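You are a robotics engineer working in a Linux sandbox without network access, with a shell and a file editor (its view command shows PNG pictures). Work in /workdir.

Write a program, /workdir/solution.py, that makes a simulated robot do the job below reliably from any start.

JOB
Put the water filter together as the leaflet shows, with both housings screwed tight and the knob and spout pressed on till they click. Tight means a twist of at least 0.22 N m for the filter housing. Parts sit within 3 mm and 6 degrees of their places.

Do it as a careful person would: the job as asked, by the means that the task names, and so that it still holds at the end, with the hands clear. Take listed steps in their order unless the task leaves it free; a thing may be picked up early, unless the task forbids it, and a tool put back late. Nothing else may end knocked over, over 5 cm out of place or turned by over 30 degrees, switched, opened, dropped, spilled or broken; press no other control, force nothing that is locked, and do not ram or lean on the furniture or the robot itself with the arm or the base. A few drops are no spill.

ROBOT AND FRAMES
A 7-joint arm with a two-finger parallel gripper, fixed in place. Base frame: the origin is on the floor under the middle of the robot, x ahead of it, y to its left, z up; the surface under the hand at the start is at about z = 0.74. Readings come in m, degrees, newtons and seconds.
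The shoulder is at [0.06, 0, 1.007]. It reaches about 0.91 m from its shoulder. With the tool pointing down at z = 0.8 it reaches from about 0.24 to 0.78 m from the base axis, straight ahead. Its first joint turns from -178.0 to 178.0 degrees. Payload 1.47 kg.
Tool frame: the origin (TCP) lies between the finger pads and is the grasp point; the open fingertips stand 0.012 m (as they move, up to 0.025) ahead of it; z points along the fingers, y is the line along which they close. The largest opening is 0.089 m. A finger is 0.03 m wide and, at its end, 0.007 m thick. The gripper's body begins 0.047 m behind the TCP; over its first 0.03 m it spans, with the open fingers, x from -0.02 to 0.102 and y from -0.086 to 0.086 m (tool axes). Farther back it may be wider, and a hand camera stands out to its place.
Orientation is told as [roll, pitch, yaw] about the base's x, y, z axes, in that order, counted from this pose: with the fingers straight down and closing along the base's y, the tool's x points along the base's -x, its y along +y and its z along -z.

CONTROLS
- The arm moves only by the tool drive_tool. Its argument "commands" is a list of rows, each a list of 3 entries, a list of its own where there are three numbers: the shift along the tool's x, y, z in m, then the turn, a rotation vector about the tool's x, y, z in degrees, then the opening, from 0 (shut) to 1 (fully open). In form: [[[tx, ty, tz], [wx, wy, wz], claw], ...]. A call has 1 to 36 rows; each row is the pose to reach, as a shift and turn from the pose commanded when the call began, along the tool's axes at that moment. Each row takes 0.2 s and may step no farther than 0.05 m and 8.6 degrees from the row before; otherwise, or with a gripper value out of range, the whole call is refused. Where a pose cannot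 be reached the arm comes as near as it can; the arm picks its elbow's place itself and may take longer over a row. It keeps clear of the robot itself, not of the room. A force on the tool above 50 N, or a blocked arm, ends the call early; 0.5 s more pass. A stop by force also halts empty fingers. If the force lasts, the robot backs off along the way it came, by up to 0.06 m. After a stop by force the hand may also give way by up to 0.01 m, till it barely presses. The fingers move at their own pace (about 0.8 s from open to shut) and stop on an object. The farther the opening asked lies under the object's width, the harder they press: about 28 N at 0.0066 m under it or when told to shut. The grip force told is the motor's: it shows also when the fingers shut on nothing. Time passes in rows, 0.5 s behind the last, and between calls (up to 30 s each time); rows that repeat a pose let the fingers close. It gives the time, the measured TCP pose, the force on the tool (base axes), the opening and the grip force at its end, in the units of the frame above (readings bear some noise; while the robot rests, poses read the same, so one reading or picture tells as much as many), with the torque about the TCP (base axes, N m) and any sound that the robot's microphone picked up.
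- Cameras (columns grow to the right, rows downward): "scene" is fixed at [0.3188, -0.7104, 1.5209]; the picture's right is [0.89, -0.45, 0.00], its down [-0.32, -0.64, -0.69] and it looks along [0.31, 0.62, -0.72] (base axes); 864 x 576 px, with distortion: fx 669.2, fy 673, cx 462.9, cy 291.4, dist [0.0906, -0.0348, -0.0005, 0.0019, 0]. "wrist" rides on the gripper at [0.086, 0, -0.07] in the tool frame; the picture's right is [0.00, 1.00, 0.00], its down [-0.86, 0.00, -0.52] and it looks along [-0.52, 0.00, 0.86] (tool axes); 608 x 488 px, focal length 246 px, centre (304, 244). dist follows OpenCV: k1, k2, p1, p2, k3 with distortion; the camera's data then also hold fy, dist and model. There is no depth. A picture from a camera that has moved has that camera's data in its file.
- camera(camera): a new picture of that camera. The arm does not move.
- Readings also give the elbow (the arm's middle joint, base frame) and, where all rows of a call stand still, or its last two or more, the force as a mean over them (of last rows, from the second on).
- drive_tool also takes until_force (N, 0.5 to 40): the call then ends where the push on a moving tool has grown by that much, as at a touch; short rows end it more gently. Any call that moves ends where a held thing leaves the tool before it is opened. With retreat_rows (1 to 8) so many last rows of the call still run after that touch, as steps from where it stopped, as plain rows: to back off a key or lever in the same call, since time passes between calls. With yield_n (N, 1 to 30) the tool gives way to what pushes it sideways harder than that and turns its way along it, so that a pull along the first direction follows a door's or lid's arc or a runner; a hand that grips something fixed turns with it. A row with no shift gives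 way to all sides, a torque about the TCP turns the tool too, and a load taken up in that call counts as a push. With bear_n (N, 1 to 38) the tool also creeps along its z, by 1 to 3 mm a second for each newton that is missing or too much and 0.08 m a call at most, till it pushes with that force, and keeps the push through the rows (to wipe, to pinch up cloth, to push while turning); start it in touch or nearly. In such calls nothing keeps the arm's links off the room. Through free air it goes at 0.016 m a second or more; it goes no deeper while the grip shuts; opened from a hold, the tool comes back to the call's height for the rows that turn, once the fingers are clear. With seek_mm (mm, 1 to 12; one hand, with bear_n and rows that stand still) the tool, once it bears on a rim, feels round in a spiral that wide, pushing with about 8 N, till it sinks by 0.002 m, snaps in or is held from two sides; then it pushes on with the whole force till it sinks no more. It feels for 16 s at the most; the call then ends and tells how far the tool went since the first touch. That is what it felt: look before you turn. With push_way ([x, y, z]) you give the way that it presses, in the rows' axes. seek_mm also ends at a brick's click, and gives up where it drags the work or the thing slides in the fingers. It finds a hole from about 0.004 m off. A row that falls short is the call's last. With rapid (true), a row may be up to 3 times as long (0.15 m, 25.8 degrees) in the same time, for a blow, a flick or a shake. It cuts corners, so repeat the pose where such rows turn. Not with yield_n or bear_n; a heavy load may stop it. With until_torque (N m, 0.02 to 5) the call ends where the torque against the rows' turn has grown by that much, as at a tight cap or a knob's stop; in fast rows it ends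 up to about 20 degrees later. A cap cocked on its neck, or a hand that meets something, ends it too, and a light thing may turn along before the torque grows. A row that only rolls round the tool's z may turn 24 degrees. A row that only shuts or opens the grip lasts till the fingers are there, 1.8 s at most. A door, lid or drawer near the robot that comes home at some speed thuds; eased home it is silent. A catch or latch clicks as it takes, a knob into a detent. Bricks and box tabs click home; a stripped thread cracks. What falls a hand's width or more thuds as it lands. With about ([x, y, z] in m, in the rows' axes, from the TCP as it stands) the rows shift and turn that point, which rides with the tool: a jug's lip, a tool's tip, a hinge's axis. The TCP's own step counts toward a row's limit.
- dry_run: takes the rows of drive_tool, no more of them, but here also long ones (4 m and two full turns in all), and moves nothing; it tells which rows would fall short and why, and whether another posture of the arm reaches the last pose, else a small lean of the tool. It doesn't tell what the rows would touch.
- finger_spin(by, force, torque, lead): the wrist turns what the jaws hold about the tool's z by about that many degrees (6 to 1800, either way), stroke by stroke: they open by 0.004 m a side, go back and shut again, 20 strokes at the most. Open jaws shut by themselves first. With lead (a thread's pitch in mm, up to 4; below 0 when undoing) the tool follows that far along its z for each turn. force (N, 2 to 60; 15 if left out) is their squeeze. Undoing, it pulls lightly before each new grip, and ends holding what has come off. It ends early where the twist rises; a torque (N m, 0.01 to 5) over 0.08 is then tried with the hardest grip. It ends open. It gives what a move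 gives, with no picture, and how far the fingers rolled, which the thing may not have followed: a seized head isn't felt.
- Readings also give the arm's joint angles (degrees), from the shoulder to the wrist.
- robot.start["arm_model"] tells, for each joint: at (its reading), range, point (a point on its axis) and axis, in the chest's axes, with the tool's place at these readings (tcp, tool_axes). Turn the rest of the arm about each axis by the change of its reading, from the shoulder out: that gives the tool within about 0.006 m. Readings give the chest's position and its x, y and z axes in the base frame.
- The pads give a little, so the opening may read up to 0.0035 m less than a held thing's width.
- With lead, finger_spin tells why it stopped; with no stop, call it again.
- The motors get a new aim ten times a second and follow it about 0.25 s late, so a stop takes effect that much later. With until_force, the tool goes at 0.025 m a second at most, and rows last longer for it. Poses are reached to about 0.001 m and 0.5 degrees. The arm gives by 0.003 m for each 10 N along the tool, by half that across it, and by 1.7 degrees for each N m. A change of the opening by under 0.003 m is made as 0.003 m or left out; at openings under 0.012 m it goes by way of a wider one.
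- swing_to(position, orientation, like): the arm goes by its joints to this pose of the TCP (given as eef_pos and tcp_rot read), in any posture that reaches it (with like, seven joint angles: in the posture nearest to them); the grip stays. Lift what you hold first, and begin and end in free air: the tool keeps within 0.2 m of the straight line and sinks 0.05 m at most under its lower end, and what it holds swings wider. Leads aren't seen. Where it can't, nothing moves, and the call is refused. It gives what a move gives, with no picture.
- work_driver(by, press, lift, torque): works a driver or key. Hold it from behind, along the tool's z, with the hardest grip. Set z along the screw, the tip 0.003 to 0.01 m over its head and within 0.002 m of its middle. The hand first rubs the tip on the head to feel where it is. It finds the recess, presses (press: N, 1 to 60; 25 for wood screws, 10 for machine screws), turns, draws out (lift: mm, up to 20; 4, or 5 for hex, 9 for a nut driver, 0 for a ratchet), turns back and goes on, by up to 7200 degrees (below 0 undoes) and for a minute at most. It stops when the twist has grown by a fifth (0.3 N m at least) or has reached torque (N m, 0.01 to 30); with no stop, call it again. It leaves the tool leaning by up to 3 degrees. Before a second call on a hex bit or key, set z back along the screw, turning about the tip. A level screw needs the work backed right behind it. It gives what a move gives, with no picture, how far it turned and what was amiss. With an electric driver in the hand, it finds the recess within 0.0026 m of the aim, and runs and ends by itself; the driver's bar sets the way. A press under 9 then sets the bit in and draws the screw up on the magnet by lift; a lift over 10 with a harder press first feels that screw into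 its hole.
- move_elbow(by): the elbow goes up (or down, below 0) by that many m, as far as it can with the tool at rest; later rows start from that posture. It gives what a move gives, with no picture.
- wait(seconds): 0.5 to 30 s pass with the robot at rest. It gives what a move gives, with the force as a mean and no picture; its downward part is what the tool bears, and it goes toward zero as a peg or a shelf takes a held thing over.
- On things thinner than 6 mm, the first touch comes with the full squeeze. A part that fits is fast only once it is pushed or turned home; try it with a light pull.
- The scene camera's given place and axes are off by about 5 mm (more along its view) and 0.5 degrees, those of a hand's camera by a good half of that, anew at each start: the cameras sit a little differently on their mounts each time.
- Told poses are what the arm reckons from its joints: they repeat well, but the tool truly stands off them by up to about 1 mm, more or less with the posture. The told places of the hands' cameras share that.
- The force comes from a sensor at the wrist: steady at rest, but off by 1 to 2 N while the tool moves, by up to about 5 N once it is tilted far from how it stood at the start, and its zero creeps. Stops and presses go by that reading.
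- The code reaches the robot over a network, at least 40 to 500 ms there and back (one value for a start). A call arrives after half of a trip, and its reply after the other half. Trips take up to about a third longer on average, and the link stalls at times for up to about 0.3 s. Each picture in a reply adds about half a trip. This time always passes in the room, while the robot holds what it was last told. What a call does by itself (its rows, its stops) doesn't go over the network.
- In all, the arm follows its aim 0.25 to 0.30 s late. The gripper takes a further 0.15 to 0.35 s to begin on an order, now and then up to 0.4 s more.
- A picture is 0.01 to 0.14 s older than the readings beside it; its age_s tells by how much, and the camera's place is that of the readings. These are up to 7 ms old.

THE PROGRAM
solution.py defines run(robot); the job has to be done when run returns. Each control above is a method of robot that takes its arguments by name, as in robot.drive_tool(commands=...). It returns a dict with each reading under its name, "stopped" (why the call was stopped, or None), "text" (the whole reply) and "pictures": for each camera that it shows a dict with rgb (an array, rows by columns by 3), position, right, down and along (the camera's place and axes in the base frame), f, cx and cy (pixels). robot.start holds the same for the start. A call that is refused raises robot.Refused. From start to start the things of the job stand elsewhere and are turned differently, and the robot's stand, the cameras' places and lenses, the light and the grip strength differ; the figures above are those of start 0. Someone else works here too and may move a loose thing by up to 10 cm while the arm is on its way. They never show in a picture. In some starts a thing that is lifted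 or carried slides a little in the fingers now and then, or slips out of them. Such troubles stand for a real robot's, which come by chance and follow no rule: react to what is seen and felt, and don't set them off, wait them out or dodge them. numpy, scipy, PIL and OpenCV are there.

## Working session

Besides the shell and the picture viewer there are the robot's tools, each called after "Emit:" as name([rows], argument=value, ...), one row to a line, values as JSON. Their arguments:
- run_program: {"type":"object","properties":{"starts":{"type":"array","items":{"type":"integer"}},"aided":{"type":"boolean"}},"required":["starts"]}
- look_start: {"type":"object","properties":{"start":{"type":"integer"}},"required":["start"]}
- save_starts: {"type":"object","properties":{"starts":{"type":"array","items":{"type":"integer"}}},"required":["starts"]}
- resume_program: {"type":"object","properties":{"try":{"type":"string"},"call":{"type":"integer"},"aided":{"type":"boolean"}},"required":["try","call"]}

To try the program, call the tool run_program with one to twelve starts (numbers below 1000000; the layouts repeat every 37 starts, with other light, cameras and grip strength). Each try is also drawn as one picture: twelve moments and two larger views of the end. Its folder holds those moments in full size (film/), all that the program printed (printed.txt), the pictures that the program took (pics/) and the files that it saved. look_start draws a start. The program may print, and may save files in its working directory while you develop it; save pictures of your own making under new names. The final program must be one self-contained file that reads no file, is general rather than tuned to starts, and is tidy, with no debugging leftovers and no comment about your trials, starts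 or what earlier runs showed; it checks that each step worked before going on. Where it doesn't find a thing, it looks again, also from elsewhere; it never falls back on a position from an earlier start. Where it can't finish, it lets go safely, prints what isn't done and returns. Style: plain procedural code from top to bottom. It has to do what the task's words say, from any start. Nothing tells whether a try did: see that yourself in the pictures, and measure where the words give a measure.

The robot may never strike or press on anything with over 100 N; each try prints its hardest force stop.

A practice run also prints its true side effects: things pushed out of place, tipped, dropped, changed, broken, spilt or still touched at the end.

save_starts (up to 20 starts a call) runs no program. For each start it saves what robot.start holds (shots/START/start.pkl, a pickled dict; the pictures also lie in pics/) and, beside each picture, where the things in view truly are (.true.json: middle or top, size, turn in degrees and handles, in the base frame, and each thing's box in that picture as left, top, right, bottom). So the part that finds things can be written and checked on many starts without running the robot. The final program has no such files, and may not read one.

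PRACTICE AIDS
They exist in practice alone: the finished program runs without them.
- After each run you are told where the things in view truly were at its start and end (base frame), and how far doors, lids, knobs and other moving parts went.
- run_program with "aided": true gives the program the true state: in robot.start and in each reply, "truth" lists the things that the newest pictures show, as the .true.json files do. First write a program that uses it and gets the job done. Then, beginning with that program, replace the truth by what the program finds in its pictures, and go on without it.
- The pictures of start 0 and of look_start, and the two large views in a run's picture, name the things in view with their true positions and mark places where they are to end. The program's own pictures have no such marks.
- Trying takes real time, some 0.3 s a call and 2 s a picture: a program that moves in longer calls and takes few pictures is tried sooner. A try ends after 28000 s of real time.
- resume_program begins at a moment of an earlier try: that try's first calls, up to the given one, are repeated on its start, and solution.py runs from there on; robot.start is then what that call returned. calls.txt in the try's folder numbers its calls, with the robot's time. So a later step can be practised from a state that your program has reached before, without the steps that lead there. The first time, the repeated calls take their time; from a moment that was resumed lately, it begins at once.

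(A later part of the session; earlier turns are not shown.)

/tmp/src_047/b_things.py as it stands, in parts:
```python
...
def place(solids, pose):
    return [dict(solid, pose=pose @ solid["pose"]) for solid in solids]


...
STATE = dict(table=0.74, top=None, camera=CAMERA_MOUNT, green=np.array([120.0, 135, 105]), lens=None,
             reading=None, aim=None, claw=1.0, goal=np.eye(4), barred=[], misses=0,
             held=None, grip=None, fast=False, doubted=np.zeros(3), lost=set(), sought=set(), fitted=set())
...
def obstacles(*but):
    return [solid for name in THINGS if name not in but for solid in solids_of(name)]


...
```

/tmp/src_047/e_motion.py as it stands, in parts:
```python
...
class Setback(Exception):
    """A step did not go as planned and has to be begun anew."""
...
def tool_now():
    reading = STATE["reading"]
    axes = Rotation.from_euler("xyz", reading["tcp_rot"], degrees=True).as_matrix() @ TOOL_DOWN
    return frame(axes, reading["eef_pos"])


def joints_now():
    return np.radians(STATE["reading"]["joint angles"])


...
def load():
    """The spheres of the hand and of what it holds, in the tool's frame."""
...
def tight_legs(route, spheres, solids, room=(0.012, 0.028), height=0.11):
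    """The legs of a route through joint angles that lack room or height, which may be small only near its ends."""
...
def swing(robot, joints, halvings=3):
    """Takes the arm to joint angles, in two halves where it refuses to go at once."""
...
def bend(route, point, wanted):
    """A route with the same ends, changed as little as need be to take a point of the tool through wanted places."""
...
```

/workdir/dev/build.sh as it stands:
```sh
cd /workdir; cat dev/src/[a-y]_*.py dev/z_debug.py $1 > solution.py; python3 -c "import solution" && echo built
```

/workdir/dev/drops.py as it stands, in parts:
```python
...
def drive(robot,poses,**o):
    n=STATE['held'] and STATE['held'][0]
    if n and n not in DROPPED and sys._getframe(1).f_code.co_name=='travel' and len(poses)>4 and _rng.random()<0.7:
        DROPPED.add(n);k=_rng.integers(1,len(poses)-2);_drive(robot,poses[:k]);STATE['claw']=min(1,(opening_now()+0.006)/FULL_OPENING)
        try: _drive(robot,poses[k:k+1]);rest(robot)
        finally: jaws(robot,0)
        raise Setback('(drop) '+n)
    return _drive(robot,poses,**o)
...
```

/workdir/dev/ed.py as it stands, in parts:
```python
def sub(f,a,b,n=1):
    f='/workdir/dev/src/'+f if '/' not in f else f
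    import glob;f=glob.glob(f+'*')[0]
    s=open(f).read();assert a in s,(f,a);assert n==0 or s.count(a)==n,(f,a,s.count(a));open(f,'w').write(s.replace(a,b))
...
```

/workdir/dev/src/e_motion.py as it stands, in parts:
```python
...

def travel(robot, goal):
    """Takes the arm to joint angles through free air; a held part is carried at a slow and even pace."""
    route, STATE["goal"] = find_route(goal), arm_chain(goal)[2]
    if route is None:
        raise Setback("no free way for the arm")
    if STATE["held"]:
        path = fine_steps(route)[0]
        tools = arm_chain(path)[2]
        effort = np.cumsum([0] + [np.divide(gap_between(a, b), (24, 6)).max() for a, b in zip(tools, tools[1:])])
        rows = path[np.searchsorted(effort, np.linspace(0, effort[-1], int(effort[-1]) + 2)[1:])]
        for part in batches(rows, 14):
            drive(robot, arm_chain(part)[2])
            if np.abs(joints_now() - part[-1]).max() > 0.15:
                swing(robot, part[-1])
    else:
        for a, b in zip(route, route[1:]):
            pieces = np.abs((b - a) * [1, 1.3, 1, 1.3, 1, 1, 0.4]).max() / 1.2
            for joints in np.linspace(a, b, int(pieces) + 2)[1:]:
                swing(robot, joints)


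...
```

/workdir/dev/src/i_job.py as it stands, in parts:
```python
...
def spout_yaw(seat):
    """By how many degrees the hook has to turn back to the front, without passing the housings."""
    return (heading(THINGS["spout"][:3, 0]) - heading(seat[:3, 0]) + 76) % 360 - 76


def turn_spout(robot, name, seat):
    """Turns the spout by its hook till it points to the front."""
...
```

```bash
cd /workdir; cat dev/src/h_*.py dev/src/i_*.py
```

```text
# ---------------------------------------------------------------- picking up and putting down

HOVER = 0.04


def spiral(radius, count):
    """Points spread evenly over a disc, from its middle outwards."""
    steps = np.arange(count)
    spokes = rotation(Z, 2.4 * steps + RANDOM.uniform(0, 2 * np.pi))[:, :2, 0]
    return spokes * radius * (steps[:, None] / (count - 1)) ** 0.55


def still_holding():
    return opening_now() > max(STATE["grip"][0] - 0.005, 0.003)


def pick(robot, name, plan):
    """Takes a part with the planned grip, after a last look at it, and lifts it."""
    kind, noted = KIND[name], THINGS[name]
    jaws(robot, plan["opening"])
    travel(robot, plan["joints"])
    view = look(robot)
    pose, met = fit(name, [view], noted, (1, 1, 0.1, 0.1, 0.1, 0.5), windows=(5, 3, 2, 2))
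    score, shown = agreement(name, [view], [evidence(name, view, 1)], pose)
    there = (met > 0.55 or met > 0.25 and score > 0.15) and gap_between(pose, noted, MIDDLE[kind])[0] < 3
    if shown > 0.3 and not there and norm(middle_of(name) - STATE["doubted"]) > 0.004:
        STATE["doubted"] = middle_of(name)
        raise Setback(f"the {name} is no longer where it was")
    tool = pose @ inv(noted) @ plan["tool"] if there and met > 0.4 else plan["tool"]
    STATE["misses"] += 1
    move(robot, tool @ shift(z=0.005 - STAND_OFF))
    if feel(robot, tool, 5, 0.005, dwell=2):
        move(robot, STATE["aim"] @ shift(z=-0.002), dwell=1)
        if norm(tool_now()[:3, 3] - tool[:3, 3]) > 0.005:
            raise Setback(f"the hand met something on its way to the {name}")
    elif kind == "ring":
        touched = feel(robot, tool @ shift(z=0.0055), 3, 0.0005, dwell=2)
        move(robot, STATE["aim"] @ shift(z=-0.0012 if touched else -0.003), dwell=1)
    in_hand = inv(tool_now()) @ tool @ inv(plan["grip"])
    STATE["grip"] = (plan["width"], plan["opening"])
    if abs(jaws(robot, 0) - plan["width"]) > 0.005:
        raise Setback(f"the fingers missed the {name}")
    STATE["held"] = (name, shift(z=in_hand[2, 3] - inv(plan["grip"])[2, 3]) @ inv(plan["grip"]))
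    STATE["fast"] = False
    del THINGS[name]
    if feel(robot, shift(z=0.04) @ STATE["aim"], 12, 0.005):
        raise Setback(f"the {name} is caught")
    STATE["misses"] = 0


def check_hold(robot):
    """Measures whether the held part has slid in the fingers, and notes how it sits there now."""
    name, in_hand = STATE["held"]
    view = look(robot, 0.5)
    if not still_holding():
        raise Setback(f"the {name} has left the fingers")
    tool = view["tool"]
    slack, margin = ((3, 1, 2, 4, 4, 3), 0) if KIND[name] == "ring" else ((4, 0.2, 4, 0.1, 0.1, 0.1), 0.08)
    best = fit(name, [view], tool @ in_hand, (0.3, 0.2, 0.3, 0.1, 0.1, 0.1), tool[:3, :3], windows=(2, 2))[1] + margin
    starts = [(0, 0), *0.006 * rotation(Z, np.arange(6) * np.pi / 3)[:, :2, 0]]
    if KIND[name].endswith(("cartridge", "housing")):
        starts += [-unit(tool[2, [X, Z]]) * sag for sag in np.arange(0.013, 0.05, 0.007)]
    for x, z in starts:
        pose, met = fit(name, [view], tool @ shift(x, 0, z) @ in_hand, slack, tool[:3, :3], windows=(4, 3, 2, 2))
        score = met - 0.008 * min(gap_between(pose, tool @ in_hand)[0], 10)
        if score > max(best, 0.25):
            STATE["held"], best = (name, inv(tool) @ pose), score


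def lower(robot, aim, tool):
    """Lowers the held part by feel, trying to each side where it rests on a rim; tells whether it went in.

    A hard touch would tip the spout in the fingers, so it is pushed only once its foot is in the hole.
    """
    kind, bottom = KIND[STATE["held"][0]], shift(z=-aim["sink"]) @ tool
    move(robot, shift(z=aim["rise"] - 0.004) @ tool, 0.005, dwell=1)
    for x, y in spiral(0.0058, 72) if kind == "spout" else spiral(0.0044, 30):
        height, goal = STATE["aim"][2, 3] - bottom[2, 3], shift(x, y, -0.007) @ bottom
        move(robot, shift(x, y, height) @ bottom)
        if height < 0.035 or not feel(robot, shift(x, y, 0.025) @ bottom, 4, 0.005):
            if kind == "spout":
                feel(robot, goal, 3, 0.0007, dwell=2)
            if kind != "spout" or tool_now()[2, 3] - bottom[2, 3] < 0.012:
                feel(robot, goal, 4 if kind == "ring" else 8.5, 0.0013, dwell=2)
        if tool_now()[2, 3] - bottom[2, 3] < aim["leeway"]:
            return True
        move(robot, shift(z=0.004) @ STATE["aim"], dwell=1)
        rest(robot)
    move(robot, shift(z=aim["rise"]) @ tool, 0.01)
    return False


def let_go(robot, opening, back=STAND_OFF):
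    """Opens the fingers and draws the hand back."""
    if STATE["held"]:
        name, in_hand = STATE["held"]
        THINGS[name], STATE["held"] = tool_now() @ in_hand, None
    jaws(robot, opening)
    move(robot, STATE["aim"] @ shift(z=-back), 0.01)


def put_down(robot, aims):
    """Carries the held part to the first of the aims that its grip allows, and leaves it there."""
    name = STATE["held"][0]
    check_hold(robot)
    for _ in range(6):
        aim, pose, joints = plan_place(aims)
        travel(robot, joints)
        check_hold(robot)
        tool = pose @ inv(STATE["held"][1])
        if max(gap_between(shift(z=aim["rise"]) @ tool, tool_now())) < 4:
            if lower(robot, aim, tool):
                return let_go(robot, 0.016 if KIND[name] == "ring" else STATE["grip"][1])
            print(f"the {name} does not go in, and is taken anew")
            aims = aims[1:]
    raise Setback(f"the {name} does not stay put in the fingers")


def hover(robot, name, paths, opening, costs=0.0):
    """Goes to just behind the start of the handiest of some paths of the tool at a part, and gives that path."""
    jaws(robot, opening)
    room = np.minimum(clearance(hand_balls(opening), paths[:, 0], obstacles(name, "base")),
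                      clearance(hand_balls(opening), paths, obstacles(name, "base", *loose())).min(1))
    costs = np.where(room > 0.002, costs + awkwardness(paths).mean(1) + ramp(-room, -0.015, 0), np.inf)
    for path in paths[np.argsort(costs)[:np.isfinite(costs).sum()]]:
        joints = posture_for([path[0] @ shift(z=-HOVER), *path[::4], path[-1]], obstacles())
        if joints is not None and find_route(joints):
            travel(robot, joints)
            rest(robot)
            return path
    raise Setback(f"no way to the {name}")


def press(robot, name, tools, point):
    """Presses on a point of a part with the shut fingertips, towards its foot, harder and harder till it clicks."""
    tool = hover(robot, name, tools[:, None], 0)[0]
    move(robot, shift(z=0.008) @ tool, 0.01, dwell=1)
    idle = rest(robot)
    if not feel(robot, shift(z=-0.008) @ tool, 3, 0.001, dwell=2):
        raise Setback(f"the fingertips missed the {name}")
    way = unit(point - THINGS[name][:3, 3])
    for force in (8, 12, 16, 20, 24, 28, 32, 36, 40, 43, 46, 47):
        if not STATE["fast"]:
            push(robot, force * way, point, idle)
    for force in (10, 2):
        push(robot, force * way, point, idle)
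    move(robot, shift(z=HOVER) @ tool, 0.005)


def shove(robot, name):
    """Pushes a part that cannot be gripped towards free room, if need be along with the loose parts round it."""
    STATE["misses"] = 0
    paths, costs = plan_shoves(name, obstacles(name))
    if not len(paths):
        paths, costs = plan_shoves(name, obstacles(*loose()))
    path = hover(robot, name, paths, 0, costs)
    if feel(robot, path[0], 5, 0.004, dwell=2):
        raise Setback(f"the hand met something beside the {name}")
    if feel(robot, path[-1], 8, 0.004):
        move(robot, shift(*0.05 * (path[0] - path[-1])[:3, 3]) @ STATE["aim"])
    feel(robot, STATE["aim"] @ shift(z=-HOVER), 10, 0.005)


def note_fall():
    """Notes that the held part has slipped out: it counts as lost, and as lying right below the hand."""
    name, in_hand = STATE["held"]
    points = carry(tool_now() @ in_hand, BALLS[KIND[name]][:, :3])
    fall = (points[:, 2] - BALLS[KIND[name]][:, 3] - support(name, points)).min()
    THINGS[name], STATE["held"] = shift(z=-fall) @ tool_now() @ in_hand, None
    STATE["lost"].add(name)


def withdraw(robot):
    """After a setback: lets go of what is not safely held, and takes the hand into free air."""
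    rest(robot)
    if STATE["held"] and not still_holding():
        note_fall()
    if not STATE["held"] and STATE["claw"] == 0:
        jaws(robot, opening_now() + 0.008)
    tool, spheres, solids = tool_now(), load(), obstacles()
    if clearance(spheres, tool, solids) < 0.02 or not find_route(easy_posture(joints_now())):
        inward = 0.03 * unit(SHOULDER - tool[:3, 3])
        ways = [shift(z=0.05) @ tool, tool @ shift(z=-0.05), shift(z=0.035) @ tool @ shift(z=-0.035),
                shift(*inward + 0.03 * UP) @ tool]
        room = [sum(clearance(spheres, tool + (way - tool) * share, solids) for share in (0.2, 0.5, 1))
                - (spare_reach(way) < 0) for way in ways]
        feel(robot, ways[np.argmax(room)], 15, 0.005)


# ---------------------------------------------------------------- the job

STEPS = [("outer ring", "ring", OUTER_BOSS, 0), ("inner ring", "ring", INNER_BOSS, 0),
         ("white cartridge", "white cartridge", OUTER_BOSS, 14.5),
         ("black cartridge", "black cartridge", INNER_BOSS, 14.5),
         ("outer housing", "housing", OUTER_BOSS, 3.5), ("inner housing", "housing", INNER_BOSS, 3.5),
         ("knob", "knob", STEM, 0), ("spout", "spout", SPOUT_HOLE, -15.5)]
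TIGHT = 0.3
CROWN = np.array([0.026, 0, 0.1555])
ACROSS_CROWN = shift(*CROWN) @ turn(Z, [0, 180]) @ frame(TOOL_DOWN)

# Per part: the height over its seat for which the grip is planned, how far it may sink from there,
# the height over that from which it is lowered, and how much too high it may come to rest.
APPROACH = dict(ring=(0.042, 0.0145, 0.015, 0.02), cartridge=(0.0, 0.0, 0.045, 0.012),
                housing=(0.009, 0.0, 0.125, 0.025), knob=(0.002, 0.0, 0.035, 0.007), spout=(0.002, 0.0, 0.04, 0.007))

# How far a part may be off its seat (aside and above in mm, lean in degrees): once put on, and in the end.
PUT_ON = dict(ring=(13, 15, 35), cartridge=(2.5, 2.5, 4), housing=(5, 14, 6), knob=(3, 7, 10), spout=(12, 7, 9))
HOME = (2.8, 2.8, 5)


def is_at(name, seat, limits):
    """Whether a part is within these limits of its seat."""
    middle = MIDDLE[KIND[name]] * UP
    offset = (carry(THINGS[name], middle) - carry(seat, middle)) / MM
    lean = angle_between(THINGS[name][:3, 2], UP)
    return norm(offset[:2]) < limits[0] and -4 < offset[2] < limits[1] and lean < limits[2]


def seat_aim(name, seat):
    """The aim that brings a part to its seat, turned in any way that keeps it clear of the others."""
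    kind = KIND[name]
    above, sink, rise, leeway = APPROACH[kind.split()[-1]]
    yaws = np.arange(-180, 180, 15)
    poses = shift(z=above) @ seat @ turn(Z, yaws)
    costs = np.zeros(len(yaws))
    if kind == "spout":
        room = clearance(BALLS[kind], poses, obstacles(name, "base"))
        costs = np.where(room > 0.008, 0.3 * np.abs(yaws) / 180, np.inf)
    return dict(poses=poses, costs=costs, rise=rise, sink=sink, leeway=leeway)


def from_above(point, ahead):
    """Upright tool poses, turned in all ways, that have point that far ahead of the TCP."""
    return shift(*point) @ turn(Z, np.arange(0, 360, 15)) @ frame(TOOL_DOWN) @ shift(z=-ahead)


def bring(robot, name, seat):
    """Takes a part one step nearer to its seat: onto it, to where it can be gripped better, or into the clear."""
    aims = [seat_aim(name, seat)] + spare_aims(name, carry(THINGS["base"], (-0.2, 0, 0)))
    if STATE["held"]:
        put_down(robot, aims)
    elif STATE["misses"] > 1:
        shove(robot, name)
    elif not set_aside(robot, pinned(name)):
        plan = first_plan(name, aims)
        if plan:
            pick(robot, name, plan)
            put_down(robot, aims)
        elif not set_aside(robot, in_the_way(name, aims)):
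            shove(robot, name)


def set_aside(robot, names):
    """Moves the first of some parts that can be gripped to a free spot; tells whether there was one."""
    for name in names:
        inspect(robot, name)
        aims = spare_aims(name, middle_of(name))
        plan = None if pinned(name) else first_plan(name, aims)
        if plan:
            pick(robot, name, plan)
            put_down(robot, aims)
            return True
    return False


def ease_down(robot, name, seat):
    """Presses a ring that hangs askew on its boss down with the fingertips, one on each side."""
    yaws = heading(THINGS[name][:3, 2]) + np.array([90, -90, 70, -70, 110, -110]) + RANDOM.uniform(-10, 10)
    tools = shift(*seat[:3, 3]) @ turn(Z, yaws) @ frame(TOOL_DOWN) @ shift(z=-fingertip(0.05) - 0.002)
    tool = hover(robot, name, tools[:, None], 0.05)[0]
    for opening in (0.043, 0.049):
        move(robot, shift(z=0.024) @ tool, 0.01)
        jaws(robot, opening)
        feel(robot, tool, 6, 0.002, dwell=2)
    move(robot, shift(z=HOVER) @ tool, 0.01)


def screw(robot, name, seat):
    """Turns a housing by its top till the twist rises; one that got tight too early is loosened instead.

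    A housing that is down but not tight may have dropped past its thread: it is lifted and set on again.
    """
    top = np.r_[seat[:2, 3], THINGS[name][2, 3] + 0.1355]
    tool = hover(robot, name, from_above(top, 0.0075)[:, None], 0.05)[0]
    if feel(robot, tool, 5, 0.004, dwell=2):
        raise Setback(f"the hand met something over the {name}")
    if STATE["fast"]:
        note(robot.finger_spin(by=-540, force=40, lead=-3))
        STATE["fast"] = False
    else:
        if is_at(name, seat, HOME):
            jaws(robot, 0)
            feel(robot, shift(z=0.012) @ tool, 8, 0.001)
            feel(robot, tool, 4, 0.0005, dwell=2)
        for _ in range(3):
            if not STATE["fast"]:
                reply = note(robot.finger_spin(by=540, force=15, torque=TIGHT, lead=3))
                STATE["fast"] = "torque asked for" in (reply["stopped"] or "")
    rest(robot)
    let_go(robot, 0.05, HOVER)


def spout_yaw(seat):
    """By how many degrees the hook has to turn back to the front, without passing the housings."""
    return (heading(THINGS["spout"][:3, 0]) - heading(seat[:3, 0]) + 76) % 360 - 76


def turn_spout(robot, name, seat):
    """Turns the spout by its hook till it points to the front."""
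    poses = seat @ turn(Z, np.linspace(spout_yaw(seat), 0, int(abs(spout_yaw(seat)) / 5) + 3))
    path = hover(robot, name, poses @ ACROSS_CROWN[:, None] @ shift(z=-0.009), 0.036)
    if feel(robot, path[0], 5, 0.004, dwell=2) or not 0.004 < jaws(robot, 0) < 0.014:
        raise Setback("the fingers missed the spout's hook")
    for part in batches(path[1:], 30):
        drive(robot, np.concatenate([part, part[-1:], part[-1:]]))
    THINGS[name] = seat
    let_go(robot, 0.03, HOVER)


def advance(robot, name, seat):
    """Looks at a part and does the next thing that it needs; tells whether it was already home and fast."""
    kind = KIND[name].split()[-1]
    inspect(robot, name, seat @ turn(Z, np.arange(0, 360, 15 if kind == "spout" else 360)))
    home = is_at(name, seat, HOME)
    if not is_at(name, seat, PUT_ON[kind]):
        if kind not in ("cartridge", "housing") or not set_aside(robot, hemmed_in(name)):
            bring(robot, name, seat)
    elif kind == "ring" and not home:
        ease_down(robot, name, seat)
    elif kind == "housing" and not (home and STATE["fast"]):
        screw(robot, name, seat)
    elif kind == "knob" and not STATE["fast"]:
        THINGS[name], top = seat, carry(seat, (0, 0, 0.023))
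        press(robot, name, from_above(top, fingertip(0)), top)
    elif kind == "spout" and abs(spout_yaw(seat)) > 3:
        turn_spout(robot, name, seat)
    elif kind == "spout" and not STATE["fast"]:
        THINGS[name] = seat
        press(robot, name, seat @ ACROSS_CROWN @ shift(z=-fingertip(0)), carry(seat, CROWN))
    else:
        return home
    return False


def remoteness(name, seat):
    """How far a part is from a seat; one that sits on the other boss, or has not been seen, is farthest."""
    if name not in THINGS:
        return np.inf
    apart = [norm((middle_of(name) - pose[:3, 3])[:2])
             for pose in (seat, seat_pose(OUTER_BOSS, 0), seat_pose(INNER_BOSS, 0))]
    return apart[0] + (min(apart) < 0.02 < apart[0])


def do_step(robot, kind, seat):
    """Brings a part of this kind to its seat and makes it fast; tells whether that worked."""
    names = [name for name in KIND if KIND[name] == kind and name not in STATE["fitted"]]
    STATE.update(fast=False, barred=[], misses=0)
    patience = 30
    while patience > 0:
        name = min(names, key=lambda name: remoteness(name, seat))
        held = STATE["held"] and STATE["held"][0]
        try:
            if held in names:
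                bring(robot, held, seat)
            elif held:
                put_down(robot, spare_aims(held, tool_now()[:3, 3]))
            elif advance(robot, name, seat):
                THINGS[name] = seat
                STATE["fitted"].add(name)
                return True
        except (Setback, robot.Refused) as setback:
            recover(robot, setback)
        patience -= 10 if name in STATE["sought"] & set(missing()) else 1
    return False


def recover(robot, setback):
    """Reports a setback and takes the hand out of it; the place that led to it is avoided for a while."""
    print("trying again:", setback)
    STATE["barred"] = STATE["barred"][-2:] + [STATE["goal"]]
    for _ in range(2):
        try:
            return withdraw(robot)
        except (Setback, robot.Refused) as further:
            print("while drawing back:", further)


def get_bearings(robot):
    """Surveys the table, from other places where that fails; tells whether it worked."""
    for azimuths, outward in SWEEPS * 2:
        try:
            survey(robot, azimuths, outward)
            return True
        except (Setback, robot.Refused) as setback:
            recover(robot, setback)
    return False


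def stand_clear(robot):
    """Puts down what the hand may still hold, if need be right below it, and takes the hand up high."""
    for attempt in range(4):
        try:
            if STATE["held"] and attempt < 2:
                put_down(robot, spare_aims(STATE["held"][0], tool_now()[:3, 3]))
            if STATE["held"]:
                feel(robot, shift(z=STATE["table"] - tool_now()[2, 3]) @ STATE["aim"], 4, 0.005)
                let_go(robot, STATE["grip"][1])
            overview(robot, [heading(tool_now()[:3, 3]) * (1 - attempt / 3)], 0.5)
            return
        except (Setback, robot.Refused) as setback:
            recover(robot, setback)


def run(robot):
    note(robot.start)
    STATE["aim"] = tool_now()
    steps = list(STEPS)
    if get_bearings(robot):
        while steps and do_step(robot, steps[0][1], seat_pose(*steps[0][2:])):
            steps.pop(0)
    stand_clear(robot)
    print("not done: " + ", ".join(step[0] for step in steps) if steps else "the filter is put together")
```

```bash
cd /workdir; cat dev/src/f_*.py dev/src/g_*.py
```

```text
# ---------------------------------------------------------------- keeping track of the things

TWINS = ("ring", "housing")
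SWEEPS = [((-48, -16, 16, 48), 0.565), ((-64, -32, 0, 32, 64), 0.64), ((-57, -22, 22, 57), 0.535)]


def overlap(name, pose, depth=0.004, but=()):
    """The share of a thing that would, at this pose, be that deep inside other things."""
    solids = [solid for solid in obstacles(name, *but, *STATE["lost"]) if solid["colour"] not in (None, "metal")]
    return (distance(solids, carry(pose, BALLS[KIND[name]][:, :3])) < -depth).mean()


def rate_sighting(name, pose, met, score):
    """The merit of a pose that was measured for a thing, or zero where the pictures don't bear it out.

    Of two alike, the one at the noted place is meant; a spout that was put into its socket is likely still there.
    """
    kind, merit, noted = KIND[name], met + 0.5 * score, THINGS.get(name, np.eye(4))
    if kind != "spout":
        sure = met > 0.35 and met + score > 0.45 or met > 0.2 and score > 0.3
        stays = kind in TWINS and gap_between(pose, noted, MIDDLE[kind])[0] < 40
        return (merit + 0.4 * stays) * (sure and overlap(name, pose) < 0.15)
    merit -= min(2 * overlap(name, pose, 0, ["base"]), 0.2)
    if in_socket(pose) and in_socket(noted):
        return (merit + 0.25 + 0.1 * (gap_between(pose, noted)[1] < 20)) * (met > 0.24)
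    sure = met > 0.35 and (met + score > 0.45 or in_socket(pose) or gap_between(pose, noted)[0] < 8)
    return merit * (sure and overlap(name, pose, 0.001) < 0.1)


def locate(name, views, around=(0.45, 0.0), radius=1.1, hints=()):
    """Searches the pictures for a thing and notes its pose; tells whether it was found.

    A thing that is not found counts as lost, but its last pose is still avoided.
    """
    found = [(pose, score) for pose, score in search(name, views, around, radius) if overlap(name, pose) < 0.15]
    if name not in STATE["lost"]:
        found = [(pose, score) for pose, score in found[:3] if score > found[0][1] - 0.25]
    votes = [evidence(name, view) for view in views]
    best, sighted = 0.0, None
    for guess in [*hints, *(pose for pose, score in found if score > 0.15)]:
        pose, met = measure(name, views, guess)
        merit = rate_sighting(name, pose, met, agreement(name, views, votes, pose)[0])
        if merit > best:
            best, sighted = merit, pose
    if sighted is None:
        STATE["lost"].add(name)
        return False
    THINGS[name] = sighted
    STATE["lost"].discard(name)
    return True


def keep_track(views, *but):
    """Corrects the poses of the loose things that the pictures show, and notices those that are gone."""
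    for name in [name for name in THINGS if name not in {"base", *but} | STATE["fitted"] | STATE["lost"]]:
        showing = [view for view in views if share_shown(name, view["tool"][None], view["opening"])[0] > 0.7]
        if showing:
            score, shown = agreement(name, showing, [evidence(name, view, 1) for view in showing], THINGS[name])
            pose, met = measure(name, showing, THINGS[name])
            if shown > 0.4 and score + met < 0.25:
                locate(name, views, middle_of(name), 0.15)
            elif len(showing) > 1 and met > 0.55:
                THINGS[name] = pose


def missing():
    held = STATE["held"][:1] if STATE["held"] else ()
    return [name for name in KIND if name in STATE["lost"] or name not in THINGS and name not in held]


def find_missing(robot, wanted):
    """Looks over the whole table for all that has gone missing, and from elsewhere too for the wanted thing."""
    for azimuths, outward in SWEEPS:
        if wanted in missing() or set(missing()) - STATE["sought"]:
            views = overview(robot, np.add(azimuths, RANDOM.uniform(-6, 6)), outward)
            keep_track(views)
            for name in missing():
                locate(name, views)
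        STATE["sought"] = set(missing())
    if wanted not in THINGS:
        raise Setback(f"the {wanted} is nowhere to be seen")


def settle_knob(views):
    """Notes the knob with its foot at the end that has the hole; tells whether the pictures show which that is."""
    ways, vote = [THINGS["knob"], THINGS["knob"] @ end_over_end("knob")], 0.0
    spokes = rotation(Z, np.arange(12) * np.pi / 6) @ [1, 0, 0]
    for view in views:
        for sign, pose in zip((1, -1), ways):
            facing = unit(pose[:3, 3] - (view["tool"] @ STATE["camera"])[:3, 3]) @ pose[:3, 2]
            middle, rim = (sample(view["image"][..., 1], project(view, carry(pose, spokes * np.array(radii)[:, None])))
                           for radii in ([0.001, 0.003] * 6, [0.009] * 12))
            if facing > 0.25:
                vote += sign * facing * np.sign(0.6 * np.percentile(rim, 25) - middle.min())
    THINGS["knob"] = ways[int(vote < 0)]
    return abs(vote) > 0.3


def inspect(robot, name, hints=()):
    """Measures a thing from close by, and searches for it where it is not at its noted place."""
    jaws(robot, FULL_OPENING)
    for attempt in range(4):
        if attempt != 1 or name not in THINGS:
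            find_missing(robot, name)
        expected = middle_of(name)
        away = (0.13 + 0.8 * SIZE[KIND[name]]) * (1.5 if name in STATE["lost"] else 1)
        views = close_views(robot, name, expected, away, 2 + (attempt > 0), slant=36 if attempt else 22)
        found = views and locate(name, views, expected, 0.15 if attempt < 3 else 0.3, [THINGS[name], *hints])
        keep_track(views, name)
        if found and norm(middle_of(name) - expected) < 0.04 and (name != "knob" or settle_knob(views)):
            return
    raise Setback(f"the {name} could not be measured")


def calibrate(robot):
    """Measures the base from many sides, which also gives how the camera sits and how high the table is."""
    views, results = [], []
    for along_base, away in ((0.04, 0.17), (-0.07, 0.15)):
        views += close_views(robot, "base", carry(THINGS["base"], (0, along_base, 0.03)), away, 4, varied=True)
    if len(views) < 4:
        raise Setback("no way to look at the base")
    for flip in (0, 180):
        STATE["camera"] = CAMERA_MOUNT
        pose, met = fit("base", views, THINGS["base"] @ turn(Z, flip), (15, 15, 5, 0.05, 0.05, 5), calibrate=True,
                        windows=(24, 16, 10, 6, 4, 3, 2, 2, 2))
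        results.append((met, pose, STATE["camera"]))
    met, THINGS["base"], STATE["camera"] = max(results, key=lambda result: result[0])
    if met < 0.5:
        STATE["camera"] = CAMERA_MOUNT
        raise Setback("the base could not be measured")
    STATE["table"] = THINGS["base"][2, 3]
    return views


def survey(robot, azimuths, outward):
    """Finds the table, the base and everything around it."""
    THINGS.clear()
    STATE["lost"] = set()
    views = overview(robot, azimuths, outward)
    STATE["top"] = find_table(views)
    for name in KIND:
        for pose, score in search(name, views)[:1]:
            if score > 0.1:
                THINGS[name] = pose
    if "base" not in THINGS:
        raise Setback("the base is nowhere to be seen")
    close = calibrate(robot)
    for name in KIND:
        if name != "base" and not locate(name, views):
            locate(name, views + close)
    keep_track(views + close)


# ---------------------------------------------------------------- choosing grips

GRIP_ZONES = {"white cartridge": [(19, 0, 95)], "black cartridge": [(19, 0, 95)], "knob": [(15, 0, 21.5)],
              "housing": [(28, 0, 112), (16.2, 115, 134)], "spout": [(14, 16, 50), (4.3, 52, 127)]}
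PAD_POINTS = np.array([(0, 16), (0, 7), (9, 7), (-9, 7), (0, 3.5)]) * MM
STAND_OFF = 0.06


def grips_of(kind):
    """The ways to hold a part, in groups of (width, opening, tool poses in the part's frame, costs).

    A ring is pinched by its wall; other parts are held across their axis, with the tool leaning in any way.
    """
    if kind == "ring":
        pinch = shift(0, 0.0224, fingertip(0.011) + 0.003) @ frame(TOOL_DOWN) @ turn(Z, [0, 180])
        return [(0.011, 0.022, pinch, np.zeros(2))]
    groups = []
    for radius, low, high in np.multiply(GRIP_ZONES[kind], MM):
        tip = fingertip(2 * radius)
        spin, height, lean, pad, flip = (grid.ravel() for grid in np.meshgrid(
            np.arange(0, 360, 15) if kind == "spout" else [0],
            np.linspace(low + 0.008 - 0.004 * (kind == "knob"), high - 0.006, int((high - low) / 0.016) + 2),
            np.arange(0, 181, 10), range(len(PAD_POINTS)), [0, 180]))
        aside, depth = PAD_POINTS[pad].T
        grips = (turn(Z, spin) @ shift(z=height) @ turn(Y, lean) @ frame(TOOL_DOWN)
                 @ shift(-aside, 0, depth - tip) @ turn(Z, flip))
        axis = carry(inv(grips), np.arange(low, high, MM)[:, None] * UP)
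        contact = ((np.abs(axis[..., 0]) < 0.014) & (np.abs(axis[..., 2] - tip + 0.017) < 0.016)).sum(1)
        cost = ramp(-contact, -26, -8) ** 2 + 0.15 * (depth < 0.01) + 15 * np.abs(aside)
        cost += 40 * (height - (0.04 if kind == "spout" else MIDDLE[kind][2])) ** 2
        usable = (contact >= 9) & ((depth > 0.005) | (kind == "knob"))
        groups += [(2 * radius, 2 * radius + margin, grips[usable], cost[usable] + extra)
                   for margin, extra in ((0.016, 0.0), (0.007, 0.8))]
    return groups


def look_alikes(kind):
    """The turns after which a part is just as it was."""
    spins = turn(Z, [0] if kind == "spout" else np.arange(0, 360, 10))
    if kind.endswith("cartridge"):
        return np.concatenate([spins, spins @ end_over_end(kind)])
    return spins


def rate(tools, width, opening, solids, rise):
    """The cost of gripping or letting go at each tool pose, which is reached from behind or from above."""
    shut = hand_balls(width)
    spheres = np.vstack([hand_balls(opening), shut[shut[:, 2] > fingertip(width) - 0.006]])
    spheres[:, 3] += 0.0045 * (spheres[:, 3] > 0.009)
    cost = awkwardness(tools)
    gaps = np.where(np.isfinite(cost), 0.014, 0.0)
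    stations = [(0, back) for back in np.linspace(0, STAND_OFF, 4)] + [(up, 0) for up in np.linspace(0, rise, 4)[1:]]
    for up, back in stations:
        alive = gaps > 0.0015
        if alive.any():
            poses = shift(z=up) @ tools[alive] @ shift(z=-back)
            gap = clearance(spheres, poses, solids, 0.014) * (spare_reach(poses) > 0.004)
            gaps[alive] = np.minimum(gaps[alive], gap)
    return np.where(gaps > 0.0015, cost + 1.2 * ramp(-gaps, -0.014, 0) ** 3, np.inf)


def fits_round(kind, grips, width, opening):
    """Whether the hand can come to these grips and shut there without striking the part itself."""
    fine = np.ones(len(grips), bool)
    for gape, back, needed in [(width, 0, -0.001)] + [(opening, back, 0.002) for back in (0, 0.015, 0.03)]:
        spheres = hand_balls(gape)
        points = carry(grips[fine] @ shift(z=-back), spheres[:, :3])
        fine[fine] = (distance(SHAPES[kind], points, 0.022) - spheres[:, 3]).min(-1) > needed
    return fine


def pinned(name):
    """The things that lie on a part, so that it cannot be lifted."""
    points = carry(shift(z=np.arange(0.004, 0.04, 0.003)), points_of(name))
    return [other for other in loose(name)
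            if (distance(solids_of(other), points) - BALLS[KIND[name]][:, 3]).min() < -0.0018]


def best_places(aim, grips, width, opening, solids):
    """The cost of putting a part down at each of the aim's poses with each grip."""
    tools = aim["poses"][:, None] @ grips
    return rate(tools, width, opening, solids, aim["rise"]) + aim["costs"][:, None]


def place_posture(aim, tool, solids):
    return posture_for([shift(z=aim["rise"]) @ tool, tool, tool @ shift(z=-STAND_OFF)], solids)


def plan_pick(name, aim, solids):
    """The best way to pick a part up so that it can be put down at the aim, or None."""
    kind = KIND[name]
    poses = THINGS[name] @ look_alikes(kind)
    options = []
    for width, opening, grips, costs in grips_of(kind):
        outlook = (awkwardness(aim["poses"][:, None] @ grips) + aim["costs"][:, None]).min(0)
        grips, costs, outlook = (values[np.isfinite(outlook)] for values in (grips, costs, outlook))
        picks = rate(poses[:, None] @ grips, width, opening, solids, 0.04) + costs
        usable = np.flatnonzero(np.isfinite(picks).any(0))
        usable = usable[fits_round(kind, grips[usable], width, opening)]
        for index in usable:
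            options.append((picks[:, index].min() + outlook[index], width, opening, grips[index], picks[:, index]))
    best = dict(cost=np.inf)
    for least, width, opening, grip, picks in sorted(options, key=lambda option: option[0])[:400]:
        if least >= best["cost"]:
            break
        places = best_places(aim, grip[None], width, opening, solids)[:, 0]
        goals = (i for i in np.argsort(places)[:6] if picks.min() + places[i] < best["cost"])
        goal = next((i for i in goals if place_posture(aim, aim["poses"][i] @ grip, solids) is not None), None)
        for index in np.argsort(picks)[:6 if goal is not None else 0]:
            tool = poses[index] @ grip
            if picks[index] + places[goal] < best["cost"]:
                joints = posture_for([tool @ shift(z=-STAND_OFF), tool, shift(z=0.04) @ tool], solids)
                if joints is not None and find_route(joints):
                    best = dict(cost=picks[index] + places[goal], width=width, opening=opening,
                                grip=grip, tool=tool, joints=joints)
    return best if "tool" in best else None


def first_plan(name, aims, *ignored):
    """The way to pick a part up for the first of the aims for which there is one, or None."""
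    for aim in aims:
        plan = plan_pick(name, aim, obstacles(name, *ignored))
        if plan:
            return plan
    return None


def loose(*but):
    return [name for name in THINGS if KIND[name] not in LEVEL and name not in {*but} | STATE["fitted"]]


def in_the_way(name, aims):
    """The loose parts without which a part could be gripped."""
    gaps = {other: distance(solids_of(other), points_of(name), 0.15).min() for other in loose(name)}
    near = [other for other in sorted(gaps, key=gaps.get) if gaps[other] < 0.14][:4]
    if not near or not first_plan(name, aims, *near):
        return []
    return [other for other in near if first_plan(name, aims, other)] or near


def hemmed_in(*but):
    """The loose parts that the hand could not get at once both housings stand on the base."""
    solids = obstacles(*loose())
    for boss in (OUTER_BOSS, INNER_BOSS):
        solids += place(SHAPES["housing"], seat_pose(boss, 3.5))
    near = [name for name in loose(*but) if norm(middle_of(name) - seat_pose(INNER_BOSS, 0)[:3, 3]) < 0.35]
    return [name for name in near if KIND[name] in ("housing", "knob", "spout") and name not in STATE["lost"]
            and not any(plan_pick(name, aim, solids) for aim in spare_aims(name, middle_of(name)))]


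def plan_shoves(name, solids, count=20000):
    """Straight paths of the shut hand that push a part a little way and clear of the solids, and their costs."""
    points, middle, hand = points_of(name), middle_of(name), hand_balls(0)
    ways = rotation(Z, RANDOM.uniform(0, 2 * np.pi, count))[:, :, 0]
    spots = RANDOM.choice(points, count) - ways * RANDOM.uniform(0.01, 0.04, (count, 1))
    spots[:, 2] -= 0.003
    tools = (frame(place=spots) @ turn(Z, heading(middle - SHOULDER) + RANDOM.uniform(-80, 80, count))
             @ turn(Y, RANDOM.choice([0, 0, -20, -40, -55], count)) @ turn(Z, RANDOM.choice([0, 90, 180, 270], count))
             @ frame(TOOL_DOWN) @ shift(z=-fingertip(0)))
    tools[:, 2, 3] += np.maximum(0.0025 - clearance(hand[-8:], tools, []), 0)
    slides = frame(place=ways[:, None] * np.linspace(0, 0.075, 6)[:, None])
    paths, ends = slides @ tools[:, None], middle + 0.06 * ways
    costs = 15 * spots[:, 2] + 40 * np.abs(np.cross(middle - spots, ways)[:, 2]) - 30 * distance(solids, ends)
    costs += 15 * np.abs(norm((ends - SHOULDER)[:, :2], axis=1) - 0.5)
    good = np.flatnonzero(np.isfinite(awkwardness(paths).max(1)) & (on_table(ends) > 0.06))
    for back in (0, 0.02):
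        good = good[clearance(hand, tools[good] @ shift(z=-back), obstacles()) > 0.002]
    good = good[clearance(hand, paths[good, 1], solids_of(name)) < 0]
    good = good[clearance(hand, paths[good], solids).min(1) > 0.002]
    gaps = clearance(BALLS[KIND[name]], slides[good] @ THINGS[name], solids)
    good = good[gaps.min(1) > gaps[:, 0] - 0.002]
    return paths[good], costs[good]


def plan_place(aims):
    """The first of the aims where the held part can be put down, as (aim, pose of the part, joint angles)."""
    grip, solids = inv(STATE["held"][1]), obstacles()
    for aim in aims:
        costs = best_places(aim, grip[None], *STATE["grip"], solids)[:, 0]
        costs += 0.1 * norm(aim["poses"][:, :3, :3] @ grip[:3, :3] - tool_now()[:3, :3], axis=(1, 2))
        for index in np.argsort(costs)[:np.isfinite(costs).sum()]:
            joints = place_posture(aim, aim["poses"][index] @ grip, solids)
            if joints is not None and find_route(joints):
                return aim, aim["poses"][index], joints
    raise Setback("no place for the held part")


def spare_aims(name, near):
    """Aims on a free spot of the table, from which the part is easy to take anew: upright first, then lying."""
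    kind = KIND[name]
    reach, azimuth = (grid.ravel() for grid in np.meshgrid(np.arange(0.4, 0.63, 0.02), np.arange(-70, 71, 2.0)))
    spots = carry(shift(*SHOULDER[:2], STATE["table"]) @ turn(Z, azimuth) @ shift(reach), np.zeros(3))
    room = distance(obstacles(name), spots + 0.01 * UP, 0.2)
    cost = 3 * ramp(-room, -0.17, -0.03) + 4 * ramp(-on_table(spots), -0.14, -0.02) + norm(spots - near, axis=1)
    spot = spots[np.argmin(cost + 3 * np.abs(reach - 0.5))]
    aims = []
    for pose in rest_poses(kind)[:1 if kind == "spout" else 2]:
        upright = pose[2, 2] > 0.5
        sides = pose @ turn(Z, [0] if upright else [0, 180] if kind == "spout" else [90, 270])
        poses = (shift(*spot) @ turn(Z, np.arange(0, 360, 15))[:, None] @ sides).reshape(-1, 4, 4)
        costs = 0.5 + 0.5 * poses[:, :3, 2] @ unit((spot - SHOULDER) * [1, 1, 0])
        aims.append(dict(poses=shift(z=0.008) @ poses, costs=costs, sink=0.008, rise=0.035, leeway=np.inf))
    return aims
```

```bash
cd /workdir; cat dev/ed.py; cat > /tmp/e.py <<'EOF'
exec(open('/workdir/dev/ed.py').read())
sub('e_', '''def travel(robot, goal):''', '''def change_posture(robot, joints):
    """Takes the arm to other joint angles for the tool's present pose, in steps that keep the tool in its place."""
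    steps = np.linspace(joints_now(), joints, int(np.abs(joints - joints_now()).max() / 0.3) + 2)
    steps = bend(steps, np.zeros(3), tool_now()[:3, 3])
    if len(tight_legs(steps, load(), obstacles(), (0.004, 0.004), 0.0)):
        raise Setback("no room to change the arm's posture")
    for step in steps[1:]:
        swing(robot, step)


def travel(robot, goal):''')
sub('e_', '''                swing(robot, part[-1])
''', '''                change_posture(robot, part[-1])
''')
sub('i_', '''        drive(robot, np.concatenate([part, part[-1:], part[-1:]]))
''', '''        if drive(robot, np.concatenate([part, part[-1:], part[-1:]]), until_force=12)["stopped"]:
            raise Setback("the spout does not turn")
''')
sub('i_', '''    elif kind == "spout" and abs(spout_yaw(seat)) > 3:
        turn_spout(robot, name, seat)
''', '''    elif kind == "spout" and not STATE["fast"] and abs(spout_yaw(seat)) > 3:
        turn_spout(robot, name, seat)
''')
sub('i_', '''        return home
    return False''', '''        return home and (kind != "spout" or abs(spout_yaw(seat)) < 6)
    return False''')
EOF
python3 /tmp/e.py; bash dev/build.sh; cat dev/mk.py; cat dev/z_debug.py; cat dev/drops.py; ls runs | tail -30
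```

```text
def sub(f,a,b,n=1):
    f='/workdir/dev/src/'+f if '/' not in f else f
    import glob;f=glob.glob(f+'*')[0]
    s=open(f).read();assert a in s,(f,a);assert n==0 or s.count(a)==n,(f,a,s.count(a));open(f,'w').write(s.replace(a,b))
def func(f,name,text):
    """replace a whole top-level function"""
    import glob,re;f=glob.glob('/workdir/dev/src/'+f+'*')[0];s=open(f).read()
    m=re.search(r'^def '+name+r'\(.*?(?=^\S|\Z)',s.replace('\ndef '+name+'(','\ndef '+name+'(',1),re.S|re.M)
    i=s.index('def '+name+'(');j=re.search(r'^\S',s[i+4:][s[i+4:].index('\n'):],re.M)
    j=len(s) if j is None else i+4+s[i+4:].index('\n')+j.start()
    open(f,'w').write(s[:i]+(text.strip('\n')+'\n\n\n' if text.strip() else '')+s[j:])
built
"""python3 dev/mk.py RUN CALL body.py : solution.py that restores the state of a camera call and runs test(robot)"""
import sys,pickle,base64,os
run,call,body=sys.argv[1],int(sys.argv[2]),sys.argv[3]
L=pickle.load(open(f'/workdir/runs/{run}/log.pkl','rb'));l=min(L,key=lambda l:abs(l['call']-call));print('resume at call',l['call'],l['ctx'])
blob=base64.b64encode(pickle.dumps(dict(things=l['things'],state=l['state'],r=l['r'],call=l['call']))).decode()
open('/tmp/extra.py','w').write(open(body).read()+f'''
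def _run(robot):
    import base64
    l=pickle.loads(base64.b64decode("{blob}"));THINGS.update(l['things']);STATE.update({{k:v for k,v in l['state'].items() if k in STATE}})
    STATE['fast']=STATE['fast'] is True;STATE['reading']=l['r'];DBG['calls']=l['call'];rest(robot)
    try: test(robot)
    finally: _print(''.join(TR))
''')
os.system('bash /workdir/dev/build.sh /tmp/extra.py')


# ======================================================= DEBUG (not part of the final program)
import pickle,time,types,traceback,functools
np.set_printoptions(precision=4,suppress=True,linewidth=220)
LOG=[];DBG=dict(calls=0,truth=None,cache={})
def snapshot(): return dict(things={k:v.copy() for k,v in THINGS.items()},state={k:(set(v) if isinstance(v,set) else v) for k,v in STATE.items() if k!='reading'})
TR=[];_print=print
def say(*a): TR.append(f"[{DBG['calls']}] "+' '.join(map(str,a))+'\n');'OFFLINE' in globals() and _print(*a)
def print(*a,**k): _print(*a,**k);'OFFLINE' in globals() or say('!!',*a)
def spy(robot):
    ns=types.SimpleNamespace(start=robot.start,Refused=robot.Refused)
    def wrapf(n):
        def f(**kw):
            try: r=getattr(robot,n)(**kw)
            except robot.Refused as e: say('    REFUSED',n,str(e)[:60],np.round(STATE['reading']['joint angles']),np.round(kw.get('like',0)));raise
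            DBG['calls']+=1
            if n=='camera':
                DBG['truth']=r.get('truth')
                LOG.append(dict(pic={k:v for k,v in r['pictures'][kw['camera']].items() if k!='rgb'},truth=r.get('truth'),r={k:v for k,v in STATE['reading'].items() if k not in('pictures','text')},call=DBG['calls'],ctx=DBG.get('ctx'),**snapshot()))
            else:
                ex={k:v for k,v in r.items() if k in('heard','fingers rolled','the tool went since the first touch') or k.startswith('out of')}
                if (r['stopped'] or ex): say(f"    {n} {(r['stopped'] or '')[:70].replace('the force on the tool changed by as much as','dF')} {str(ex)[:150] if ex else ''} z={r['eef_pos'][2]} F={r['force']} w={r['width']}")
            return r
        return f
    for n in('swing_to','drive_tool','wait','camera','finger_spin','dry_run'): setattr(ns,n,wrapf(n))
    return ns
CENTRE=dict(spout=(0.0213,0,0.0785),housing=(0,0,0.067),knob=(0,0,0.011))
def true_error(name,pose):
    k=KIND[name].split()[0];T=DBG['truth'] or []
    m=carry(pose,CENTRE.get(k,MIDDLE[KIND[name]]))
    c=[(np.array(t['centre'])-m,t) for t in T if k in t['name']]
    if not c: return ''
    d,t=min(c,key=lambda x:norm(x[0]));return f"err {np.round(-d*1e3,1)} true tilt {t['tilt']} yaw {t['yaw']}"
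def describe(name,pose): return f"{name} at {carry(pose,MIDDLE[KIND[name]])} tilt {angle_between(pose[:3,2],UP):.1f} {true_error(name,pose)}"
def off_seat(name, seat):
    offset = (carry(THINGS[name], MIDDLE[KIND[name]] * UP) - carry(seat, MIDDLE[KIND[name]] * UP)) / MM
    return norm(offset[:2]), offset[2], angle_between(THINGS[name][:3, 2], seat[:3, 2])
def dump(): pickle.dump(LOG,open('log.pkl','wb'))
def trace(fn,after=None,before=None,ctx=False):
    g=globals()[fn]
    def f(*a,**k):
        t0=time.process_time();old=DBG.get('ctx')
        if ctx: DBG['ctx']=(fn,)+tuple(x for x in a if isinstance(x,str))
        b=before(*a,**k) if before else None
        try: r=g(*a,**k)
        finally: DBG['ctx']=old
        if after: after(r,b,time.process_time()-t0,*a,**k)
        return r
    globals()[fn]=f
def tinfo(T): return f"tilt {angle_between(T[:3,2],-UP):.0f} yz {T[2,1]:.2f} xz {T[2,0]:.2f} spare {spare_reach(T):.3f}"
def instrument():
    def a_fit(r,b,t,*a,**k): DBG['met']=r[1];DBG.setdefault('fits',[]).append(r)
    trace('fit',a_fit)
    trace('survey',lambda r,b,t,*a:say(f'survey {t:.0f}s missing',missing(),'base',THINGS['base'][:3,3],round(heading(THINGS['base'][:3,0]),1)),ctx=True)
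    trace('inspect',lambda r,b,t,robot,n,*a:say(f'inspect {t:.0f}s',describe(n,THINGS[n])),ctx=True)
    trace('find_missing',None,lambda robot,n:n in missing() and say('find_missing',n,missing()),ctx=True)
    def a_track(r,b,t,*a):
        for n,p in b.items():
            if n in STATE['lost']: say('  track: lost',n)
            elif norm(middle_of(n)-p)>0.008: say('  track: moved',np.round(norm(middle_of(n)-p)*1e3),describe(n,THINGS[n]))
    trace('keep_track',a_track,lambda *a:{n:middle_of(n) for n in THINGS if n not in STATE['lost']})
    trace('plan_pick',lambda r,b,t,n,aim,*a:say(f"plan {n} seat={aim['leeway']<9} {t:.0f}s",r and f"cost {r['cost']:.2f} w {r['width']:.3f}/{r['opening']:.3f} lean {angle_between(r['grip'][:3,2],-UP):.0f} tcp {r['grip'][:3,3]*1e3} "+tinfo(r['tool'])))
    trace('pick',lambda r,b,t,robot,n,p:say(f"picked met {DBG['met']:.2f} w {opening_now()} dz {(STATE['held'][1]@p['grip'])[2,3]*1e3:.1f}"),ctx=True)
    def a_hold(r,b,t,robot):
        n,h=STATE['held'];m=DBG['fits'][0][1];P=max(DBG['fits'][1:],key=lambda f:f[1])[0];sc=[1e3,1e3,1e3,57.3,57.3,57.3]
        say(f"hold met {m:.2f}/{max(f[1] for f in DBG['fits']):.2f} w {opening_now()} d",np.round(difference(inv(tool_now())@P,b,np.zeros(3))*sc,1),'TAKEN '+str(np.round(difference(h,b,np.zeros(3))*sc,1)) if h is not b and KIND[n]!='ring' else '',true_error(n,tool_now()@h))
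    trace('check_hold',a_hold,lambda robot:(DBG.pop('fits',0),STATE['held'][1])[1],ctx=True)
    trace('plan_place',lambda r,b,t,aims:say(f"place seat={r[0]['leeway']<9} {t:.0f}s",tinfo(r[1]@inv(STATE['held'][1]))))
    trace('lower',lambda r,b,t,robot,aim,tool:say('lowered',r,np.round((tool_now()[:3,3]-tool[:3,3])*1e3+[0,0,aim['sink']*1e3],1),'F',STATE['reading']['force']))
    trace('push',lambda r,b,t,robot,force,*a:DBG.setdefault('push',[]).append((round(norm(force)),np.round(r.get('mean force',r['force'])).tolist())))
    trace('press',lambda r,b,t,*a:say('press',STATE['fast'],DBG.pop('push',[])[-4:]))
    trace('is_at',lambda r,b,t,n,seat,lim:off_seat(n,seat)[0]<30 and lim is HOME and say('  is_at',r,np.round(off_seat(n,seat),1),round(wrap(heading(THINGS[n][:3,0])-heading(seat[:3,0])),1) if n=='spout' else ''))
    def b_swing(robot,q,*a):
        if STATE['held'] and not a: say('  corrective swing',np.round(np.degrees(joints_now()-q)))
    trace('swing',None,b_swing)
    trace('shove',lambda r,b,t,*a:say('shoved'),lambda robot,n:say('shove',n))
    trace('hemmed_in',lambda r,b,t,*a:r and say('hemmed',r,f'{t:.0f}s'))
    trace('do_step',lambda r,b,t,robot,k,*a:say('=====',k,r,f"t={STATE['reading']['time_s']:.0f}"))
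if 'OFFLINE' not in globals():
    instrument();_run=run
    def run(robot):
        try: _run(spy(robot))
        except Exception: traceback.print_exc(file=__import__('sys').stdout)
        finally:
            dump();print('cpu',round(time.process_time()),'pics',len(LOG));open('trace.txt','w').write(''.join(TR))
# practice only: lets go of each part once, somewhere on its way
_drive=drive;_rng=np.random.default_rng();DROPPED=set()
def drive(robot,poses,**o):
    n=STATE['held'] and STATE['held'][0]
    if n and n not in DROPPED and sys._getframe(1).f_code.co_name=='travel' and len(poses)>4 and _rng.random()<0.7:
        DROPPED.add(n);k=_rng.integers(1,len(poses)-2);_drive(robot,poses[:k]);STATE['claw']=min(1,(opening_now()+0.006)/FULL_OPENING)
        try: _drive(robot,poses[k:k+1]);rest(robot)
        finally: jaws(robot,0)
        raise Setback('(drop) '+n)
    return _drive(robot,poses,**o)
import sys
042_start69
043_start100
043_start101
043_start102
043_start103
043_start104
043_start105
043_start106
043_start107
043_start108
043_start109
043_start110
044_start103
045_start0
045_start11
045_start14
045_start17
045_start20
045_start23
045_start3
045_start7
046_start7
047_start1
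047_start12
047_start15
047_start21
047_start26
047_start30
047_start4
047_start8
```

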